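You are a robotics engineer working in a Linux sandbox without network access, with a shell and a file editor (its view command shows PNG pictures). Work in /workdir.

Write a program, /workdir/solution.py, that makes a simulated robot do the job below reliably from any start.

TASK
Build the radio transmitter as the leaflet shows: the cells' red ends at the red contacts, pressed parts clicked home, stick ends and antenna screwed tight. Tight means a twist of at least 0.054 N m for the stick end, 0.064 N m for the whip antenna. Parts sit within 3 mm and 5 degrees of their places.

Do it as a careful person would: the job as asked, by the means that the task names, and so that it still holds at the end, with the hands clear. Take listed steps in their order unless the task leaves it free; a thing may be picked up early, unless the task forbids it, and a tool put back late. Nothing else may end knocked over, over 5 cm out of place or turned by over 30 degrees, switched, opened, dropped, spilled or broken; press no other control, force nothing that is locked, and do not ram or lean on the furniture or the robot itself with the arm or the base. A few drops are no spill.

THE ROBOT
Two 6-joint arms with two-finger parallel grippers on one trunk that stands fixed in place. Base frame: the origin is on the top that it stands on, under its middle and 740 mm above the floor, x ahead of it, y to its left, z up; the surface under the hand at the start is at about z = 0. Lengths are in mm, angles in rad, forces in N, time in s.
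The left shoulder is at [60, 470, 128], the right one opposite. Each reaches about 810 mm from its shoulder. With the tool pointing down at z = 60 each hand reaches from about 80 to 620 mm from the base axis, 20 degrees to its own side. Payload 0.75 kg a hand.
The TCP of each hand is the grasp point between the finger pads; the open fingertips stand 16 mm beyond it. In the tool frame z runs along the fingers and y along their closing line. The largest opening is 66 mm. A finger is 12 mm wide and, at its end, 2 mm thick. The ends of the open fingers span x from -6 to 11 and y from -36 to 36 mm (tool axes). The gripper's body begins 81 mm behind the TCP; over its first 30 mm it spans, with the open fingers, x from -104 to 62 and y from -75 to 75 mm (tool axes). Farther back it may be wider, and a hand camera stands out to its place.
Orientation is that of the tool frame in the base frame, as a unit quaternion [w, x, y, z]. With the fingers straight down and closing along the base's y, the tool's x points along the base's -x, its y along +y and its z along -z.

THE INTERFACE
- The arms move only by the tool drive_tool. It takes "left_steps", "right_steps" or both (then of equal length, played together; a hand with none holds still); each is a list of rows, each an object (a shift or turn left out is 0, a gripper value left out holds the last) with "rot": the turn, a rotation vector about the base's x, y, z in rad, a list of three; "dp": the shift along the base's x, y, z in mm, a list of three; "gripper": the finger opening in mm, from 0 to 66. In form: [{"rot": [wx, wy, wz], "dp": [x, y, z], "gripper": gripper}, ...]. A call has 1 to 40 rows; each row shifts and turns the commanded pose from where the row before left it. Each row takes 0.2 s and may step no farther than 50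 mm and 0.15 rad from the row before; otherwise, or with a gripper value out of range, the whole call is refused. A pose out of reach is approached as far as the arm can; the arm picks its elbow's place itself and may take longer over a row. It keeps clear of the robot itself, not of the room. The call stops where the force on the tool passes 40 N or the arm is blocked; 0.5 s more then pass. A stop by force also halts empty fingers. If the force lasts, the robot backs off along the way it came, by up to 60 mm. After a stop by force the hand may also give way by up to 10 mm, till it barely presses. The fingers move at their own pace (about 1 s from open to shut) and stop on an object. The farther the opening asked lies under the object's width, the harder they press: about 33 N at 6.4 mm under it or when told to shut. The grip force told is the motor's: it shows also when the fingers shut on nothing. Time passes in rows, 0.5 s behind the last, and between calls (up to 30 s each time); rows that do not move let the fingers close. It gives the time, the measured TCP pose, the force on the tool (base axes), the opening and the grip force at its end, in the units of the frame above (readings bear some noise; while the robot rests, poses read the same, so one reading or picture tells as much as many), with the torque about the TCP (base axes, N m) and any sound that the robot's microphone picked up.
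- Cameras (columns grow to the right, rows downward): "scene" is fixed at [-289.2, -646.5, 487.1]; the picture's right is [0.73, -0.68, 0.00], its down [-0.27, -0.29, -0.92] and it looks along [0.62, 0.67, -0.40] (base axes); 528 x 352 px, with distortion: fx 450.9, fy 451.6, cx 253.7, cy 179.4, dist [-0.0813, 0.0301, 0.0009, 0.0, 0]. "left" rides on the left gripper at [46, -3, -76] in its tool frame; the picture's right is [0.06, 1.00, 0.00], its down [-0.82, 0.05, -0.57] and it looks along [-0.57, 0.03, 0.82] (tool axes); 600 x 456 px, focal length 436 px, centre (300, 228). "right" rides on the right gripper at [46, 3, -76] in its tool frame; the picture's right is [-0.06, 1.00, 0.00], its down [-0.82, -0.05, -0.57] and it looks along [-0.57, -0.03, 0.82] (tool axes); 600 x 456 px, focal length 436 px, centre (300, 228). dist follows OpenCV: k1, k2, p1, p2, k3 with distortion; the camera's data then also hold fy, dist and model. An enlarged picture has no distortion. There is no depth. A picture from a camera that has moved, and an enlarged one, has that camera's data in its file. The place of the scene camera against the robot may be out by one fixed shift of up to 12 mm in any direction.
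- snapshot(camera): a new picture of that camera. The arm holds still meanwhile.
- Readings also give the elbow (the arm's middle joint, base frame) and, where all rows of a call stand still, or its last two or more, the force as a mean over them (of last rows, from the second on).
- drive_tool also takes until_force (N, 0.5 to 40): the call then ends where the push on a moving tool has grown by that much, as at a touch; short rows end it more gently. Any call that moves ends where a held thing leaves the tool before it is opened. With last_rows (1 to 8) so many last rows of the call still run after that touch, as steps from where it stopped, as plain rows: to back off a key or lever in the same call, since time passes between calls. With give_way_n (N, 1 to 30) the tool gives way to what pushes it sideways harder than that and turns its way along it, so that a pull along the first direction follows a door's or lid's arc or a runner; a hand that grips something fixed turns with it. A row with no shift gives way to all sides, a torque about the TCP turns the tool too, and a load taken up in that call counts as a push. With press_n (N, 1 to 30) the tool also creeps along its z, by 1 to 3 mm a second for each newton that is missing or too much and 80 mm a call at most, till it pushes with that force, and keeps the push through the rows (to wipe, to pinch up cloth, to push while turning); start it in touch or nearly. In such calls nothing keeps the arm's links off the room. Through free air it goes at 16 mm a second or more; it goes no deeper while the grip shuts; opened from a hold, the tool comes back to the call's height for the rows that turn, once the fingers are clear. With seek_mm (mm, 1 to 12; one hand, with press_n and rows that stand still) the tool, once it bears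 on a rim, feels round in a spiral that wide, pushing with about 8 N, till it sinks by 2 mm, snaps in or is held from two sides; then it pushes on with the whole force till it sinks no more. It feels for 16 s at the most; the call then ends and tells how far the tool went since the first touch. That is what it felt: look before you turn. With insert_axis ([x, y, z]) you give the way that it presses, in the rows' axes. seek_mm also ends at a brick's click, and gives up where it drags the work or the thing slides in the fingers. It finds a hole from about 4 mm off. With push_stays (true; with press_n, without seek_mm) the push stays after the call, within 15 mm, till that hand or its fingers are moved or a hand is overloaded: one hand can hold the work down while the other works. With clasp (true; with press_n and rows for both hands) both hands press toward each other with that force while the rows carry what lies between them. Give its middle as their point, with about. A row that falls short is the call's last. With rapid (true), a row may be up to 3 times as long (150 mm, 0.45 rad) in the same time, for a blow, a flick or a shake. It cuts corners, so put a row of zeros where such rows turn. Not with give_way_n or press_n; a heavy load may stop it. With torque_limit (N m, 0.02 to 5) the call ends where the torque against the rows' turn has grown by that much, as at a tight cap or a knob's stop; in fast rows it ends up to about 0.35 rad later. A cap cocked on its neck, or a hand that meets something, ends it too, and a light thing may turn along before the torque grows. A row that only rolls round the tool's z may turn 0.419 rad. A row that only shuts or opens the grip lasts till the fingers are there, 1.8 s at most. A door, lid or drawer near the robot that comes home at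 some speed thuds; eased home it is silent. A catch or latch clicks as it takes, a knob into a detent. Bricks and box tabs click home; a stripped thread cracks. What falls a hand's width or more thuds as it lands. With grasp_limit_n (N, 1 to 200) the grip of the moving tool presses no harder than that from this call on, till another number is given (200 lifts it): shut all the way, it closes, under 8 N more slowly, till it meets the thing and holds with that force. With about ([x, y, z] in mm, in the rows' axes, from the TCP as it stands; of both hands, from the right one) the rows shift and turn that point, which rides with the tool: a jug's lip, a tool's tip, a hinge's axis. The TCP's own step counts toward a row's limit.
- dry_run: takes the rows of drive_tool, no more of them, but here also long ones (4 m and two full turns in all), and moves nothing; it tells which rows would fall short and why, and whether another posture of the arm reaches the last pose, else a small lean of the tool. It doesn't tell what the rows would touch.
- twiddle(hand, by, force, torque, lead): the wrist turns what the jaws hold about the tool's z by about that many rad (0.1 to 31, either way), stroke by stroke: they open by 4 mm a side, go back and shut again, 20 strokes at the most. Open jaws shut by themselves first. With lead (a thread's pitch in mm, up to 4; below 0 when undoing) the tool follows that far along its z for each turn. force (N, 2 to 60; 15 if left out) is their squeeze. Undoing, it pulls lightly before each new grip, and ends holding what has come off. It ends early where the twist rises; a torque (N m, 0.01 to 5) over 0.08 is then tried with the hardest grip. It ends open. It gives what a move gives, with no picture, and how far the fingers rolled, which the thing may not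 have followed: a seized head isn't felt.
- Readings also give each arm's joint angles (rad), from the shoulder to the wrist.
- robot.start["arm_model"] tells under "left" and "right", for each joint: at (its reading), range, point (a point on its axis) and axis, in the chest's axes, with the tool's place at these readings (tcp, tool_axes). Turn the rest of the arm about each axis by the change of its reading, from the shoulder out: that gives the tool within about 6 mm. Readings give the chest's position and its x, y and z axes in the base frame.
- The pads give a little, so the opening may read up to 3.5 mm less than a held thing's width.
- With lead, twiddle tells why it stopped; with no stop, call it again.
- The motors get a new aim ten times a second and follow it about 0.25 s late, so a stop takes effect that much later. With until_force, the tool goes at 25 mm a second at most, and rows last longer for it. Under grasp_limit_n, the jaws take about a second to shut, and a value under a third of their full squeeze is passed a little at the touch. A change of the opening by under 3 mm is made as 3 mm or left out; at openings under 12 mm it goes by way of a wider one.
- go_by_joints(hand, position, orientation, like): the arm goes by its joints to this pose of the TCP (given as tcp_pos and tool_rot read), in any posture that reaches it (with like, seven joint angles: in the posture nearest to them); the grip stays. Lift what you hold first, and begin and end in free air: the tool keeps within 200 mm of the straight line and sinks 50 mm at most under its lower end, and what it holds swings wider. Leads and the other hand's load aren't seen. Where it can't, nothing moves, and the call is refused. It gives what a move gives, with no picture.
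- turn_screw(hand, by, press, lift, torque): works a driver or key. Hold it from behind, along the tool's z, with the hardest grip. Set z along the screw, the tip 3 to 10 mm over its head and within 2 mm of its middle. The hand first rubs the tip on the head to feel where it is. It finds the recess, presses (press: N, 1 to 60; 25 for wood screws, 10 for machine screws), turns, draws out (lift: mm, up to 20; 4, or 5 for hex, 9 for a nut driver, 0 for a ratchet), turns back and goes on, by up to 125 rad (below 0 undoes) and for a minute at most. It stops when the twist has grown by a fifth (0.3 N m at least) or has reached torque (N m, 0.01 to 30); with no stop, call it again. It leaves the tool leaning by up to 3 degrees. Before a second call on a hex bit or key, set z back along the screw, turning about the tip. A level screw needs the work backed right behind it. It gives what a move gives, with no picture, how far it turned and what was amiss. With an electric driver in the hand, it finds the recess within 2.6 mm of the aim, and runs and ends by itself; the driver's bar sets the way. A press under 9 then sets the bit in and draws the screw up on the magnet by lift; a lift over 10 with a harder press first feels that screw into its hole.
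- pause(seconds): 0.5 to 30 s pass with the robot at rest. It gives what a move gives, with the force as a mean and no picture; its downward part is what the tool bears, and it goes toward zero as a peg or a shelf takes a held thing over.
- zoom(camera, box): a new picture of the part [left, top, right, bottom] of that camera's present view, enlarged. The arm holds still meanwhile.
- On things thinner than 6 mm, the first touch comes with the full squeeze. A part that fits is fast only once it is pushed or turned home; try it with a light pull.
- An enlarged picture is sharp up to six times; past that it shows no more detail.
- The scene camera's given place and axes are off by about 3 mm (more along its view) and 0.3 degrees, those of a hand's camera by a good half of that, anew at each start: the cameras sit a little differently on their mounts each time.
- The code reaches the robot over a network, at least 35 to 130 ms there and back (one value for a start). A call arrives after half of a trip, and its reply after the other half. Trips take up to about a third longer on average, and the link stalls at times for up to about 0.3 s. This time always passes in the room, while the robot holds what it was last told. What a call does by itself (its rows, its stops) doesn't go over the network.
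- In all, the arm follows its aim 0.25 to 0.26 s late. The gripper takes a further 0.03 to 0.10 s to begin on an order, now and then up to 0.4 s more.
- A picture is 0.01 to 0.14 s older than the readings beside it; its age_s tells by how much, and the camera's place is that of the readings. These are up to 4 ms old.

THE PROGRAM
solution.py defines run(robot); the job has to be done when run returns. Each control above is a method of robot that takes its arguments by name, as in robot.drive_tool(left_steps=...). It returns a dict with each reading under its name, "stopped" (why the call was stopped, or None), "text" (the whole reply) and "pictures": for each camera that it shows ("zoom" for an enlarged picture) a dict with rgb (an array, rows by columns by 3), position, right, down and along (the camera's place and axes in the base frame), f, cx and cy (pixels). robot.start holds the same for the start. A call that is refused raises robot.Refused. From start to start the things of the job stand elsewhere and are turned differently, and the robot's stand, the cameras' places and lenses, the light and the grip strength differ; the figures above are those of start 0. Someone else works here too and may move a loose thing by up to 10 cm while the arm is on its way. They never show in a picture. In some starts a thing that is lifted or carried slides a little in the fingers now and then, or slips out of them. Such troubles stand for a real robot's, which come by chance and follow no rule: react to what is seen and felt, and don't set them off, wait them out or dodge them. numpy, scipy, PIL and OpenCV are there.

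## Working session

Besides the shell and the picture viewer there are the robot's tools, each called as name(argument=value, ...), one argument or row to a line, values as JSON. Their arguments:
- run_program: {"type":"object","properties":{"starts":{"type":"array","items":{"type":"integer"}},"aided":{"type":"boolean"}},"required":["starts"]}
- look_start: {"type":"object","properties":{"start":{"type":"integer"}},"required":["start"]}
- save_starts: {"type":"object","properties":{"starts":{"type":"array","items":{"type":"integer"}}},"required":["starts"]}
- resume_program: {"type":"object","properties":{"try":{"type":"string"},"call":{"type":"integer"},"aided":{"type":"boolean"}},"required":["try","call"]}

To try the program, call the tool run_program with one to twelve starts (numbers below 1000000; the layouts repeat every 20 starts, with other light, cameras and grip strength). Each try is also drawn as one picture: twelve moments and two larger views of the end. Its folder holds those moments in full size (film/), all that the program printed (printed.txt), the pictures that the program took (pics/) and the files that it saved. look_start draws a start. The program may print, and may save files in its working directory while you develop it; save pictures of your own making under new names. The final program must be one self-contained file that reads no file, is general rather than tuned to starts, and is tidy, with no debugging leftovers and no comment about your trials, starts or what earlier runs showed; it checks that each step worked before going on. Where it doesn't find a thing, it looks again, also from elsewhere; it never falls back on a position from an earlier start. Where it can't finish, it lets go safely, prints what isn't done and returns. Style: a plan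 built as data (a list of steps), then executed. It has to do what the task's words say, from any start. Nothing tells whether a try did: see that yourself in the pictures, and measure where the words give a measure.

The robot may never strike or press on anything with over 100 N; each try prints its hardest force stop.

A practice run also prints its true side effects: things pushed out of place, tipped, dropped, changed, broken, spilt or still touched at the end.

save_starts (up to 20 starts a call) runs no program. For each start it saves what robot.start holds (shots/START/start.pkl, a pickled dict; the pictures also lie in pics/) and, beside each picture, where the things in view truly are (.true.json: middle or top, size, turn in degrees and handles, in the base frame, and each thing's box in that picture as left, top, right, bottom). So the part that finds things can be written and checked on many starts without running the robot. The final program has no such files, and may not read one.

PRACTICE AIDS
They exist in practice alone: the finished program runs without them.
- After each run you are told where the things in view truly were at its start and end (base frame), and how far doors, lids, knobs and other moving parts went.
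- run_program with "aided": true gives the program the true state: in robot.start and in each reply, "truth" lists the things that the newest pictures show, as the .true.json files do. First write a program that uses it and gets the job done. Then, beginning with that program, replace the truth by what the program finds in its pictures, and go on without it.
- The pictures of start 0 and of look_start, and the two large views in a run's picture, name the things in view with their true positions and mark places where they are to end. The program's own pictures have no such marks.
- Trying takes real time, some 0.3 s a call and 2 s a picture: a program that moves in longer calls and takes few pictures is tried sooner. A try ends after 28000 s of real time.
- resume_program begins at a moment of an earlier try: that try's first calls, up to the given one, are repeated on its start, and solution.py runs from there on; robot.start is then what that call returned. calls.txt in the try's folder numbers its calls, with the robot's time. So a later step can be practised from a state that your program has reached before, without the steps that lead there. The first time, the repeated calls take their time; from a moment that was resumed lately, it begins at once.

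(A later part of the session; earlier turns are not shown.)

View /workdir/pics/a.png

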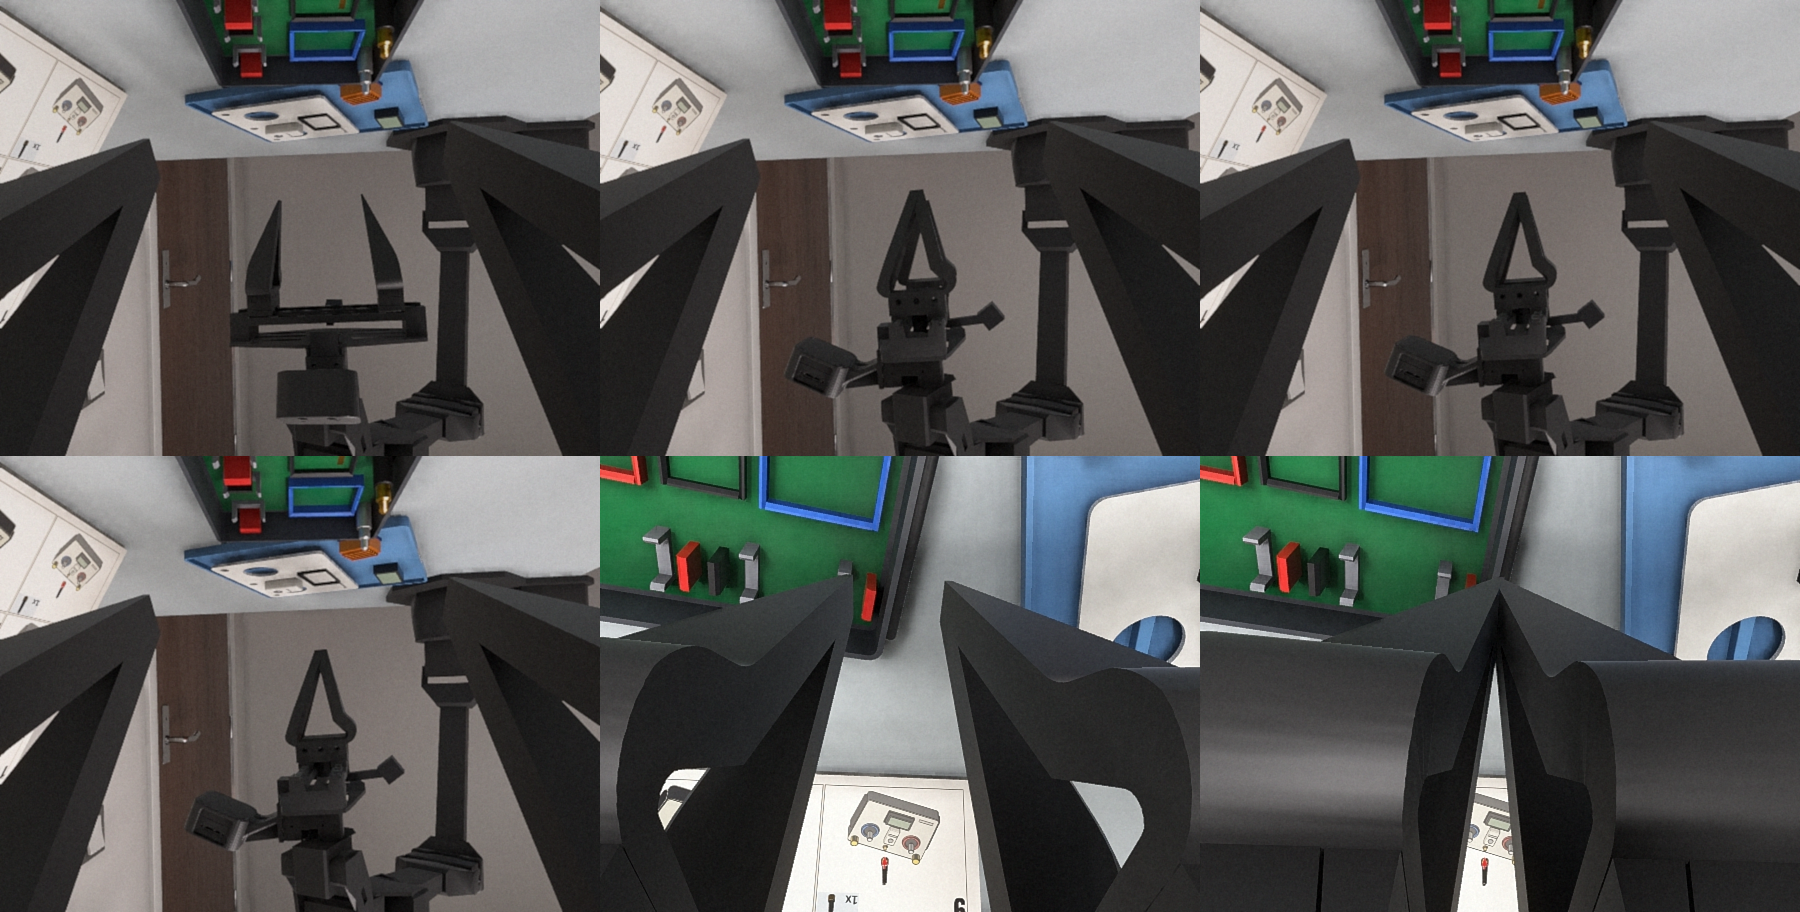

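```bash
cd /workdir; ls; ls dev; cat dev/geom.py dev/fit.py dev/kin.py
```

```text
dev
pics
runs
shots
solution.py
start0
tab.py
ba0.py
base.py
cams0.pkl
case_par.pkl
case_par2.pkl
dbg.py
dq_006_start0_left.pkl
dq_006_start0_right.pkl
dq_006_start1_left.pkl
dq_006_start1_right.pkl
dq_006_start8_left.pkl
dq_006_start8_right.pkl
e1.py
fit.py
geom.py
k1.pkl
k1.py
k2.py
k3.py
k4.py
kin.py
kin0.py
m_case.py
m_case2.py
mk.sh
ut.py
import math

import cv2
import numpy as np
from scipy.optimize import least_squares
from scipy.spatial import ConvexHull
from scipy.spatial.transform import Rotation

# ---------------------------------------------------------------- poses

X, Y, Z = np.eye(3)


def rot(vector):
    return Rotation.from_rotvec(np.asarray(vector, float)).as_matrix()


def rotvec(matrix):
    return Rotation.from_matrix(matrix).as_rotvec()


def pose(position=(0, 0, 0), turn=None):
    out = np.eye(4)
    out[:3, 3] = position
    if turn is not None:
        out[:3, :3] = turn
    return out


def flat(x, y, z=0.0, yaw=0.0):
    return pose((x, y, z), rot(Z * yaw))


def inv(t):
    return pose(-t[:3, :3].T @ t[:3, 3], t[:3, :3].T)


def apply(t, points):
    return np.asarray(points, float) @ t[:3, :3].T + t[:3, 3]


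def nudge(t, step):
    """The pose t shifted by step[:3] and turned by step[3:] about its own origin."""
    return pose(t[:3, 3] + step[:3], rot(step[3:]) @ t[:3, :3])


def offset(a, b):
    """The step that nudges a to b."""
    return np.r_[b[:3, 3] - a[:3, 3], rotvec(b[:3, :3] @ a[:3, :3].T)]


def norm(v):
    return float(np.linalg.norm(v))


def unit(v):
    return np.asarray(v, float) / max(norm(v), 1e-9)


def wrap(angle, period=2 * math.pi):
    return (angle + period / 2) % period - period / 2


def heading(v):
    return math.atan2(v[1], v[0])


def swing(a, b):
    """The smallest rotation that takes direction a to direction b."""
    axis = np.cross(unit(a), unit(b))
    return rot(unit(axis) * math.atan2(norm(axis), float(unit(a) @ unit(b))))


# ---------------------------------------------------------------- shapes


class Solid:
    """A convex piece of one paint. Its outline is what pictures are matched against."""

    def __init__(self, points, paint):
        self.points, self.paint = np.asarray(points, float), paint
        hull = ConvexHull(self.points)
        normals = hull.equations[:, :3]
        self.planes = np.unique(hull.equations.round(5), axis=0)
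        face, corner = np.nonzero(hull.neighbors > np.arange(len(normals))[:, None])
        other = hull.neighbors[face, corner]
        bent = np.einsum("ij,ij->i", normals[face], normals[other]) < 0.99995
        face, corner, other = face[bent], corner[bent], other[bent]
        self.a = self.points[hull.simplices[face, (corner + 1) % 3]]
        self.b = self.points[hull.simplices[face, (corner + 2) % 3]]
        self.sides = normals[face], normals[other]
        self.centre = (self.points.min(0) + self.points.max(0)) / 2
        self.radius = np.linalg.norm(self.points - self.centre, axis=1).max()

    def moved(self, t):
        return Solid(apply(t, self.points), self.paint)

    def depth(self, eye, rays):
        """How far each unit ray from the eye runs before it enters the piece."""
        out = np.full(len(rays), np.inf)
        to = self.centre - eye
        near = np.nonzero(to @ to - (rays @ to) ** 2 < self.radius ** 2)[0]
        if len(near):
            slope = rays[near] @ self.planes[:, :3].T
            t = -(self.planes[:, :3] @ eye + self.planes[:, 3]) / np.where(slope == 0, 1e-12, slope)
            enter = np.where(slope < 0, t, -np.inf).max(1)
            leave = np.where(slope < 0, np.inf, t).min(1)
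            out[near] = np.where((enter < leave) & (enter > 0), enter, np.inf)
        return out


def slab(x, y, z, paint, corner=0.0):
    """A box over the ranges x, y and z, its upright edges rounded by corner."""
    ring = [(cx + corner * math.cos(a), cy + corner * math.sin(a))
            for k, (cx, cy) in enumerate([(x[1] - corner, y[1] - corner), (x[0] + corner, y[1] - corner),
                                          (x[0] + corner, y[0] + corner), (x[1] - corner, y[0] + corner)])
            for a in (k + np.linspace(0, 1, 5 if corner else 1)) * math.pi / 2]
    return Solid([(px, py, pz) for px, py in ring for pz in z], paint)


def lathe(profile, paint, at=(0, 0), sides=32):
    """An upright round piece; the profile lists (radius, height)."""
    angles = np.arange(sides) * 2 * math.pi / sides
    return Solid([(at[0] + r * math.cos(a), at[1] + r * math.sin(a), z) for r, z in profile for a in angles], paint)


def bar(profile, span, paint, place=None):
    """A profile of (x, z) drawn out along y, then placed."""
    points = [(x, y, z) for x, z in profile for y in span]
    return Solid(points if place is None else apply(place, points), paint)


def fence(centre, inner, wall, z, lead, paint):
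    """Four walls round a pocket of half sizes inner, their top inner edges bevelled by lead."""
    walls = []
    for k in range(4):
        near, half = inner[k % 2], inner[1 - k % 2] + wall
        profile = [(near, z[0]), (near + wall, z[0]), (near + wall, z[1]), (near + lead[0], z[1]),
                   (near, z[1] - lead[1])]
        walls.append(bar(profile, (-half, half), paint, flat(*centre, 0, k * math.pi / 2)))
    return walls
from geom import *

# ---------------------------------------------------------------- matching shapes to pictures

HUES = {"red": (1, -.6, -.4), "blue": (-.7, -.3, 1), "green": (-.6, 1, -.4), "yellow": (.55, .45, -1),
        "orange": (1, -.1, -.9)}


def tone(paint, rgb):
    """How much colours look like a paint; only differences of it mean anything."""
    light = rgb.mean(-1) + 12
    if paint in HUES:
        return np.clip(rgb @ np.array(HUES[paint], np.float32) / light, -0.2, 1.0)
    return {"black": -0.6, "white": 0.6}.get(paint, 0.0) * np.log(light)


class Picture:
    def __init__(self, data, balance=(1, 1, 1)):
        self.rgb = cv2.GaussianBlur(data["rgb"].astype(np.float32) * np.float32(balance), (0, 0), 0.8)
        self.f, self.middle = data["f"], np.array([data["cx"], data["cy"]])
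        self.size = np.array(self.rgb.shape[1::-1])

    def project(self, points):
        """Pixels of points given in the camera's frame."""
        return self.f * points[..., :2] / np.maximum(points[..., 2:], 1.0) + self.middle

    def rays(self, pixels):
        pixels = np.asarray(pixels, float)
        rays = np.concatenate([(pixels - self.middle) / self.f, np.ones(pixels.shape[:-1] + (1,))], -1)
        return rays / np.linalg.norm(rays, axis=-1, keepdims=True)

    def colours(self, pixels):
        return cv2.remap(self.rgb, np.float32(pixels - 0.5), None, cv2.INTER_LINEAR, borderMode=cv2.BORDER_REPLICATE)


def first_hits(solids, at, rays):
    """Index and distance of the piece that each camera ray meets first (-1: none)."""
    eye = inv(at)[:3, 3]
    depths = np.array([s.depth(eye, rays @ at[:3, :3]) for s in solids])
    return np.where(np.isfinite(depths.min(0)), depths.argmin(0), -1), depths.min(0)


def outline(solids, at, picture, blinds=(), spacing=7.0):
    """Visible outline points of a shape posed at `at` in the camera's frame.

    Gives the points, their outward directions in the picture, and the paints inside and outside.
    blinds lists (solids, pose) of other things that may stand in the way.
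    """
    eye = inv(at)[:3, 3]
    points, normals, owners = [], [], []
    for k, s in enumerate(solids):
        if s.paint == "blind":
            continue
        facing = [np.einsum("ij,ij->i", side, eye - s.a) > 0 for side in s.sides]
        a, b = s.a[facing[0] != facing[1]], s.b[facing[0] != facing[1]]
        pa, pb = picture.project(apply(at, a)), picture.project(apply(at, b))
        length = np.minimum(np.linalg.norm(pb - pa, axis=1), 4000) + 1e-6
        ends = np.cumsum(length)
        along = np.arange(spacing / 2, length.sum(), spacing)
        e = np.searchsorted(ends, along)
        share = ((along - ends[e]) / length[e] + 1)[:, None]
        normal = (pb - pa)[e][:, ::-1] * (1, -1)
        normal /= np.linalg.norm(normal, axis=1, keepdims=True) + 1e-9
        outward = np.einsum("ij,ij->i", normal, pa[e] - picture.project(apply(at, s.centre)))
        points.append(a[e] + (b - a)[e] * share)
        normals.append(normal * np.sign(outward)[:, None])
        owners.append(np.full(len(e), k))
    points, normals, owners = map(np.concatenate, (points, normals, owners))
    seen = apply(at, points)
    pixels = picture.project(seen)
    keep = (seen[:, 2] > 20) & np.all((pixels > 6) & (pixels < picture.size - 6), axis=1)
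    points, normals, owners, pixels, seen = (v[keep] for v in (points, normals, owners, pixels, seen))
    far = np.linalg.norm(seen, axis=1)
    rays = picture.rays(pixels[None] + np.array([-0.3, 0.3, -2.0, 2.0])[:, None, None] * normals).reshape(-1, 3)
    hits = first_hits(solids, at, rays)[0].reshape(4, -1)
    paints = np.array([s.paint for s in solids] + ["none"])[hits]
    keep = (hits[0] == owners) & (paints[0] == paints[2]) & (paints[1] == paints[3])
    keep &= (paints[0] != paints[1]) & (paints[1] != "blind")
    for others, where in blinds:
        keep &= np.all(first_hits(others, where, rays[2 * len(far):])[1].reshape(2, -1) > far - 1, axis=0)
    return points[keep], normals[keep], paints[0][keep], paints[1][keep]


def match(picture, pixels, normals, inside, outside, reach):
    """The edge that suits each outline point best within reach: its distance in pixels and its strength."""
    step = max(1.0, reach / 24)
    count = int(reach / step) + 4
    along = np.arange(-count, count + 1) * step
    grid = pixels[:, None] + along[None, :, None] * normals[:, None]
    beside = normals[:, None, ::-1] * (1.2, -1.2)
    colours = (picture.colours(grid) + picture.colours(grid + beside) + picture.colours(grid - beside)) / 3
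    change = np.linalg.norm(colours[:, 2:] - colours[:, :-2], axis=2)
    before, here, after = change[:, :-2], change[:, 1:-1], change[:, 2:]
    strength = np.zeros_like(here)
    for paints, sign in ((inside, 1), (outside, -1)):
        for paint in set(paints):
            rows = paints == paint
            if paint == "steel":
                tones = tone("white", colours[rows])
                strength[rows] += np.abs(tones[:, :-4] - tones[:, 4:]) * (2 if sign > 0 else 0.5)
            else:
                tones = tone(paint, colours[rows])
                strength[rows] += sign * (tones[:, :-4] - tones[:, 4:])
    strength = np.where((here >= before) & (here > after) & (here > 3), np.clip(strength, 0, 0.8), 0)
    best = (np.sqrt(strength) * np.exp(-(along[2:-2] / reach) ** 2)).argmax(1)
    pick = np.arange(len(best)), best
    bend = np.minimum(before[pick] + after[pick] - 2 * here[pick], -1e-6)
    fine = np.clip(0.5 * (before[pick] - after[pick]) / bend, -0.5, 0.5)
    return along[2:-2][best] + fine * step, strength[pick]


def spread(shift, turn):
    """Weights that hold a pose to within shift (mm) and turn (degrees), each one number or three."""
    return np.diag(1 / np.r_[np.ones(3) * shift, np.radians(np.ones(3) * turn)] ** 2)


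class Fit:
    """A shape's pose in the camera's frame, with how much of its outline the pictures bear out."""

    def __init__(self, at, share, count, weights):
        self.at, self.share, self.count, self.weights = at, share, count, weights


def fit_shape(solids, guess, pictures, doubt=4.0, prior=None, blinds=(), spacing=7.0):
    """Moves a shape from the guess till its outline lies on the pictures' edges.

    doubt: how far off the guess may be, in mm. prior: (pose, weights) in the camera's frame.
    """
    at = guess
    anchor, hold = prior or (guess, spread(15, 10))
    share, count, weights = 0.0, 0, hold
    for stage in range(12):
        distance = max(norm(apply(at, solids[0].centre)), 40)
        reaches = [max(2.5, doubt * 0.55 ** stage * p.f / distance) for p in pictures]
        rows = []
        for picture, reach in zip(pictures, reaches):
            points, normals, inside, outside = outline(solids, at, picture, blinds, spacing * (1 if reach < 6 else 1.5))
            if len(points):
                pixels = picture.project(apply(at, points))
                shift, strength = match(picture, pixels, normals, inside, outside, reach)
                edge = (pixels + shift[:, None] * normals - picture.middle) / picture.f
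                rows.append(np.c_[points, normals, edge, np.minimum(strength / 0.3, 1) * (strength > 0.04),
                                  np.tile([picture.f, reach], (len(points), 1))])
        if not rows or sum(map(len, rows)) < 8:
            return Fit(at, 0.0, 0, hold)
        rows = np.vstack(rows)
        points, normals, edge, trust, f, reach = rows[:, :3], rows[:, 3:5], rows[:, 5:7], *rows[:, 7:].T
        for scale in (1.0, 0.6, 0.4, 0.3):
            seen = apply(at, points)
            plane = seen[:, :2] / seen[:, 2:]
            miss = f * np.einsum("ij,ij->i", normals, edge - plane)
            slope = np.c_[normals, -np.einsum("ij,ij->i", normals, plane)] * (f / seen[:, 2])[:, None]
            jacobian = np.c_[slope, np.cross(seen - at[:3, 3], slope)]
            weight = trust / (1 + (miss / (reach * scale)) ** 2) ** 2 / (0.8 * reach) ** 2
            weights = jacobian.T @ (jacobian * weight[:, None]) + hold
            at = nudge(at, np.linalg.solve(weights, jacobian.T @ (weight * miss) + hold @ offset(at, anchor)))
        good = (trust > 0.15) & (np.abs(miss) < 1.0 + f / 1500)
        share, count = float(good.mean()), int(good.sum())
        if max(reaches) <= 2.5:
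            break
    return Fit(at, share, count, weights)
from geom import *

# ---------------------------------------------------------------- the arms' geometry

SHOULDER = {"left": np.array([60.0, 470.0, 128.0]), "right": np.array([60.0, -470.0, 128.0])}
UPPER_ARM, FOREARM, HAND = np.array([60.0, 0.0, 300.0]), 300.0, 199.7
LIMITS = np.array([[-3.0, -1.7, 0.42, -3.0, 0.12, -3.0], [3.0, 1.17, 3.05, 3.0, 2.15, 3.0]])
TOOL = rot(Y * math.pi / 2)


def chain(side, q):
    """The tool's pose, and each joint's axis and a point on it."""
    turn, point = np.eye(3), SHOULDER[side]
    axes, points = [], []
    for axis, angle, link in zip((Z, Y, Y, X, Y, X), q - (0, 0, math.pi / 2, 0, 0, 0),
                                 (0 * X, UPPER_ARM, FOREARM * X, 0 * X, 0 * X, HAND * X)):
        axes.append(turn @ axis)
        points.append(point)
        i, j = (1, 2) if axis is X else (2, 0) if axis is Y else (0, 1)
        step = np.eye(3)
        step[i, i] = step[j, j] = math.cos(angle)
        step[j, i], step[i, j] = math.sin(angle), -math.sin(angle)
        turn = turn @ step
        point = point + turn @ link
    return pose(point, turn @ TOOL), np.array(axes), np.array(points)


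def forward(side, q):
    return chain(side, q)[0]


def jacobian(side, q):
    tool, axes, points = chain(side, q)
    return np.c_[np.cross(axes, tool[:3, 3] - points), axes].T


def backward(side, tool):
    """Joint angles for a tool pose; beyond the reach the arm comes out straight."""
    wrist = tool[:3, 3] - HAND * tool[:3, 2] - SHOULDER[side]
    waist, span, upper = heading(wrist), norm(wrist), norm(UPPER_ARM)
    crank = math.atan2(UPPER_ARM[0], UPPER_ARM[2])
    bend = math.acos(np.clip((span ** 2 - upper ** 2 - FOREARM ** 2) / (2 * upper * FOREARM), -1, 1))
    lift = math.atan2(norm(wrist[:2]), wrist[2]) - crank \
        - math.atan2(FOREARM * math.sin(bend), upper + FOREARM * math.cos(bend))
    m = (rot(Z * waist) @ rot(Y * (lift + bend + crank - math.pi / 2))).T @ tool[:3, :3] @ TOOL.T
    return np.array([waist, lift, bend + crank, math.atan2(m[1, 0], -m[2, 0]),
                     math.acos(np.clip(m[0, 0], -1, 1)), math.atan2(m[0, 1], m[0, 2])])


def grip_turn(azimuth, lean=0.0):
    """A tool pointing down, its camera toward azimuth; lean swings the fingertips to the camera's side."""
    return rot(Z * (azimuth - math.pi)) @ rot(Y * lean) @ np.diag([-1.0, 1.0, -1.0])
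```

```bash
cd /workdir/dev; cat dbg.py ut.py m_case.py mk.sh; cat e1.py; cat k4.py
```

```text
from fit import *
from ut import *
def campose(p): return pose(p['position'],Rotation.from_matrix(np.array([p['right'],p['down'],p['along']]).T).as_matrix())
def overlay(solids,at,pic,blinds=(),scale=1,im=None,spacing=5):
    if im is None:
        im=np.clip(pic.rgb,0,255).astype(np.uint8); im=cv2.resize(im,None,fx=scale,fy=scale,interpolation=cv2.INTER_CUBIC)
    P,N,a,b=outline(solids,at,pic,blinds,spacing)
    if len(P)==0: return im
    px=pic.project(apply(at,P)); sh,st=match(pic,px,N,a,b,2.5)
    for p,s,t in zip(px,sh,st):
        q=(p*scale-0.5).round().astype(int)
        cv2.circle(im,(int(q[0]),int(q[1])),1,(0,255,255) if (t>0.05 and abs(s)<1.3) else (255,0,255),-1)
    return im
def mosaic(d):
    z=d['zooms'][0]; return {'rgb':quad(d),'f':z['f'],'cx':z['cx'],'cy':z['cy']}
def tune(make,par,views,free=None,iters=6,reach0=8,sig=3.0,log=True):
    """views: list of [at, pics, blinds]; refines the parameters of a shape together with the poses"""
    par=dict(par); free=free or list(par)
    for it in range(iters):
        reach=max(2.5,reach0*0.7**it); S=make(par); eps=0.02
        Sd=[make({**par,k:par[k]+eps}) for k in free]
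        n=len(free); H=np.zeros((n+6*len(views),)*2); g=np.zeros(len(H)); H[:n,:n]=np.eye(n)/sig**2; allm=[]
        for vi,v in enumerate(views):
            at=v[0]; idx=np.r_[np.arange(n),n+6*vi+np.arange(6)]; H[idx[n:],idx[n:]]+=np.diag(spread(10,5))
            for pic in v[1]:
                P,N,a,b=outline(S,at,pic,v[2],4)
                if len(P)<3: continue
                seen=apply(at,P); px=pic.project(seen); sh,st=match(pic,px,N,a,b,reach)
                # parameter derivative: nearest edge of the owning piece
                dP=np.zeros((n,len(P),3)); bestd=np.full(len(P),1e9)
                for k,s in enumerate(S):
                    near=np.nonzero(np.linalg.norm(P-s.centre,axis=1)<s.radius+.01)[0]
                    if not len(near): continue
                    e=s.b-s.a; t=np.clip(np.einsum('pej,ej->pe',P[near,None]-s.a,e)/(e*e).sum(1),0,1)
                    dd=np.linalg.norm(P[near,None]-s.a-t[...,None]*e,axis=2); j=dd.argmin(1); dm=dd.min(1)+(a[near]!=s.paint)
                    ok=dm<np.minimum(bestd[near],1e-3); 
                    if not ok.any(): continue
                    ia=np.linalg.norm(s.a[j[ok],None]-s.points,axis=2).argmin(1); ib=np.linalg.norm(s.b[j[ok],None]-s.points,axis=2).argmin(1)
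                    tt=t[np.arange(len(near)),j][ok][:,None]; bestd[near[ok]]=dm[ok]
                    for m in range(n):
                        D=(Sd[m][k].points-s.points)/eps; dP[m,near[ok]]=D[ia]*(1-tt)+D[ib]*tt
                plane=seen[:,:2]/seen[:,2:]; slope=np.c_[N,-(N*plane).sum(1)]*(pic.f/seen[:,2])[:,None]
                J=np.c_[np.einsum('mpj,pj->pm',dP@at[:3,:3].T,slope),slope,np.cross(seen-at[:3,3],slope)]
                w=np.minimum(st/.3,1)*(st>.04)/(1+(sh/(reach*.4))**2)**2
                H[np.ix_(idx,idx)]+=J.T@(J*w[:,None]); g[idx]+=J.T@(w*sh); allm.append(np.where(st>.04,sh,9))
        x=np.linalg.solve(H,g)
        for m,k in enumerate(free): par[k]+=x[m]
        for vi,v in enumerate(views): v[0]=nudge(v[0],x[n+6*vi:n+6*vi+6])
    allm=np.abs(np.concatenate(allm)); sd=np.sqrt(np.diag(np.linalg.inv(H)))[:n]
    if log: print('inl',(allm<1).mean().round(2),'med',np.median(allm).round(2),', '.join(f'{k}={par[k]:.2f}'+('?' if s>.3 else '') for k,s in zip(free,sd)))
    return par
import pickle,numpy as np,cv2
from PIL import Image
def load(f): return pickle.load(open(f,'rb'))
def quad(d):
    z=[p['rgb'] for p in d['zooms']]
    return np.vstack([np.hstack(z[:2]),np.hstack(z[2:4])])
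def save(a,n): Image.fromarray(a).save('/workdir/pics/'+n+'.png')
def grid(ims,n):
    h=max(i.shape[0] for i in ims); w=max(i.shape[1] for i in ims)
    ims=[np.pad(i,((0,h-i.shape[0]),(0,w-i.shape[1]),(0,0))) for i in ims]
    while len(ims)%n: ims.append(ims[0]*0)
    return np.vstack([np.hstack(ims[i:i+n]) for i in range(0,len(ims),n)])
from dbg import *
def make(p):
    globals().update(p)
    S=[slab((-bx,bx),(-by,by),(3,zb),'green')]
    S+=fence((-50,yg),(fi,fi),fw,(zb,zf),(1.5,2.5),'red')+fence((50,yg),(fi,fi),fw,(zb,zf),(1.5,2.5),'blue')
    S+=fence((0,ym),(mx,my),mw,(zb,zm),(1.5,2.5),'black')
    for k,(n,h) in enumerate([(X0,Y0),(Y0,X0)]*2):
        S.append(bar([(n-wt,3),(n,3),(n,zr),(n-wt,zr)],(-h+8,h-8),'black',flat(0,0,0,k*math.pi/2)))
    for sx in(-1,1):
        S.append(slab(sorted((sx*X0,sx*(X0+6))),(-50,42),(0,zr-2),'blind'))
        for sy in(-1,1): S.append(slab(sorted((sx*(X0-8),sx*X0)),sorted((sy*(Y0-8),sy*Y0)),(0,zr),'blind'))
        S.append(lathe([(5.5,zb),(5.5,zr)],'blind',(sx*xs,ys),12))
        S.append(lathe([(4,zr),(4,zr+5)],'blind',(sx*xs,ys),12))
        S.append(lathe([(rs,zr),(rs,zs-1),(rs-1,zs)],'steel',(sx*xs,ys),24))
        for sd,pt in((1,'red'),(-1,'black')):
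            S.append(bar([(cn,zb),(cn+ct,zb),(cn+ct,zc),(cn+ct-1,zc),(cn,zc-cl)],(-cw,cw),pt,flat(sx*xc,yc,0,0 if sd>0 else math.pi)))
            for sy in(-1,1):
                S.append(bar([(kn,zb),(kn+kt,zb),(kn+kt,zk),(kn+kt-1,zk),(kn,zk-3)],(-kw,kw),'grey',flat(sx*xc+sd*kx,yc,0,sy*math.pi/2)))
            S.append(slab((sx*xc+sd*kx-kw,sx*xc+sd*kx+kw),(yc-kn,yc+kn),(zb,zkb),'grey'))
    S.append(lathe([(6,zb),(6,zr)],'blind',(0,ya),12))
    S.append(lathe([(ra,zr),(ra,za0)],'yellow',(0,ya),24))
    S.append(lathe([(rb,za0),(rb,za-1),(rb-1,za)],'yellow',(0,ya),24))
    S.append(slab((-10,10),(21,26),(zb,zb+.3),'blind'))
    return S
par=dict(bx=82,by=60,zb=6,yg=15,fi=23.4,fw=3,zf=12,ym=11,mx=14.4,my=18.4,mw=2.5,zm=11,X0=88,Y0=66,wt=3,zr=28,xs=75,ys=50,rs=3,zs=40,cn=33.5,ct=3,zc=22,cl=3,cw=8,xc=40.5,yc=-44,kn=9.5,kt=3,zk=18,kw=3,kx=22,zkb=8,ya=50,ra=4.5,za0=33,rb=3,za=41)
fing=[Solid([(-8,s*30,19),(14,s*30,19),(-8,s*40,19),(14,s*40,19),(-25,s*30,-50),(28,s*30,-50),(-25,s*75,-50),(28,s*75,-50)],'blind') for s in(-1,1)]
def tool_in_cam(d,h):
    r=d['read']; q=r[h+'_tool_rot']; return inv(campose(d['pic']))@pose(r[h+'_tcp_pos'],Rotation.from_quat(q[1:]+q[:1]).as_matrix())
if __name__=='__main__':
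    cams=load('cams0.pkl'); V=[]
    for k,(R,C) in cams.items():
        d=load(f'../runs/004_start0/case{k}.pkl'); V.append([pose(-R@C,R),[Picture(mosaic(d))],[(fing,tool_in_cam(d,'left'))]])
    for v in V: v[0]=fit_shape(make(par)[1:9],v[0],v[1],2,blinds=v[2]).at
    par=tune(make,par,V,free=['fi','fw','zb'],iters=3,reach0=4)
    par=tune(make,par,V,free=[k for k in par if k not in('zf','yg')],iters=8,reach0=12)
    pickle.dump((par,[v[0] for v in V]),open('case_par.pkl','wb'))
    save(np.vstack([overlay(make(par),V[i][0],V[i][1][0],V[i][2])[50:780] for i in (2,3)]),'a')
#!/bin/bash
# joins modules into solution.py
cd /workdir/dev; cat "$@" | grep -v -E '^from (geom|fit|kin|arm|shapes|find|hand|job|seek|work) import' > ../solution.py
import pickle
def run(robot):
    rng=np.random.default_rng(0); log=[]
    def quat(T): return list(np.roll(Rotation.from_matrix(T[:3,:3]).as_quat(),1))
    aim={}
    def jump(h,T): aim[h]=T; return robot.go_by_joints(hand=h,position=list(T[:3,3]),orientation=quat(T))
    def drive(h,T,tail=2,step=30,**kw):
        d=offset(aim[h],T); n=int(max(2,np.ceil(norm(d[:3])/step),np.ceil(norm(d[3:])/.12))); aim[h]=T
        row={'dp':list(d[:3]/n),'rot':list(d[3:]/n),**kw}
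        r=robot.drive_tool(**{h+'_steps':[row]*n+[{}]*tail}); return r
    for h,sg in(('left',1),('right',-1)): jump(h,pose((300,sg*300,220),grip_turn(math.pi)))
    for h,sg in(('left',1),('right',-1)):
        for i in range(45):
            T=pose((rng.uniform(170,380),sg*rng.uniform(-30,330),rng.uniform(105,200)),None); back=heading(SHOULDER[h]-T[:3,3])
            T[:3,:3]=grip_turn(back+rng.uniform(-1.5,1.5),rng.choice([0,0,rng.uniform(-.4,.5)]))
            q=backward(h,T)
            if np.any(q<LIMITS[0]) or np.any(q>LIMITS[1]): continue
            r=drive(h,T); r.pop('pictures',0); log.append((h,T,r))
        drive(h,pose((300,sg*300,220),grip_turn(math.pi)))
    pickle.dump(log,open('log.pkl','wb'))
    k=0
    drive('left',pose((260,110,150),grip_turn(math.pi/2+.5)))
    drive('right',pose((260,-150,120),grip_turn(-math.pi/2)))
    drive('right',pose((260,-150,150),grip_turn(-math.pi/2,-.95)))
    for az,g in((math.pi/2+.001,66),(math.pi,66),(math.pi,20),(math.pi,0)):
        drive('left',pose((260,110,150),grip_turn(az)),gripper=g,tail=6); r=robot.pause(seconds=.5)
        pickle.dump((r,[robot.snapshot(camera=c)['pictures'][c] for c in('right','left')],robot.zoom(camera='right',box=[150,114,450,342])['pictures']['zoom']),open(f'g{k}.pkl','wb')); k+=1
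    drive('right',pose((260,-250,200),grip_turn(-math.pi/2)))
    P=[]
    x,y=130,110
    for z in [100,50,30,20,15,10,5,0,-5,-10,-10,-15,-20,-20,0,10,20,30,60]:
        r=drive('left',pose((x,y,z),grip_turn(math.pi/2)),step=10); r.pop('pictures',0); P.append((z,r))
    pickle.dump(P,open('press.pkl','wb'))
from kin import *
from ut import *
np.set_printoptions(precision=2,suppress=True,linewidth=200)
def qread(r,h):
    s=1 if h=='right' else -1; q=np.array(r[h+'_joint angles'])[[0,1,3,4,5,6]]*[s,1,1,s,1,s]
    W=np.vstack([jacobian(h,q)[:3]/.08,np.eye(6)/.0004]); return q+np.linalg.lstsq(W,np.r_[(np.array(r[h+'_tcp_pos'])-forward(h,q)[:3,3])/.08,np.zeros(6)],rcond=None)[0]
def levers(h,q):
    T,A,P=chain(h,q); out=[]
    for v,n in((P[2]-P[1],2),(P[4]-P[2],3),(T[:3,2]*200,6),(T[:3,0]*200,6)):
        g=np.cross(v/1000,-Z)@A.T; g[n:]=0; out.append(g)
    return np.array(out)
if __name__=='__main__':
  for run in('007_start0','007_start8'):
    L=load(f'../runs/{run}/log.pkl')
    for h in('left','right'):
        E=[];TAU=[];G=[];SG=[];prev=None
        for hh,T,r in L:
            if hh!=h: continue
            q=qread(r,h); qc=backward(h,T)
            if prev is not None:
                d=offset(prev,T); sg=qc-backward(h,nudge(T,-d*.1))
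                J=jacobian(h,q); J[:3]/=1000
                E.append(qc-q);TAU.append(J.T@np.r_[r[h+'_contact_force'],r[h+'_torque']]);G.append(levers(h,q));SG.append(np.clip(sg/.004,-1,1))
            prev=T
        E,TAU,G,SG=map(np.array,(E,TAU,G,SG)); print(run,h,len(E))
        for j in range(6):
            A=np.c_[TAU[:,j],np.ones(len(E)),G[:,:,j]]; x=np.linalg.lstsq(A,E[:,j]*1e3,rcond=1e-4)[0]
            B=np.c_[SG[:,j],np.ones(len(E)),G[:,:,j]]; y=np.linalg.lstsq(B,E[:,j]*1e3,rcond=1e-4)[0]
            print(j,'by tau',x,(A@x-E[:,j]*1e3).std().round(2),'by sign',y,(B@y-E[:,j]*1e3).std().round(2))
  for z,r in load('../runs/007_start0/press.pkl'):
    print(z,r['left_tcp_pos'],r['left_contact_force'],r['left_torque'],np.degrees(rotvec(Rotation.from_quat(np.roll(r['left_tool_rot'],-1)).as_matrix()@grip_turn(math.pi/2).T)).round(1),r['stopped'])
  print([l for l in load('../runs/007_start0/press.pkl') if l[1]['stopped']][0][1]['text'][-700:])
  G=[load(f'../runs/007_start0/g{k}.pkl') for k in range(4)]
  save(grid([G[0][1][0]['rgb'],G[1][1][0]['rgb'],G[2][1][0]['rgb'],G[3][1][0]['rgb'],G[2][1][1]['rgb'],G[3][1][1]['rgb']],3),'a')
```

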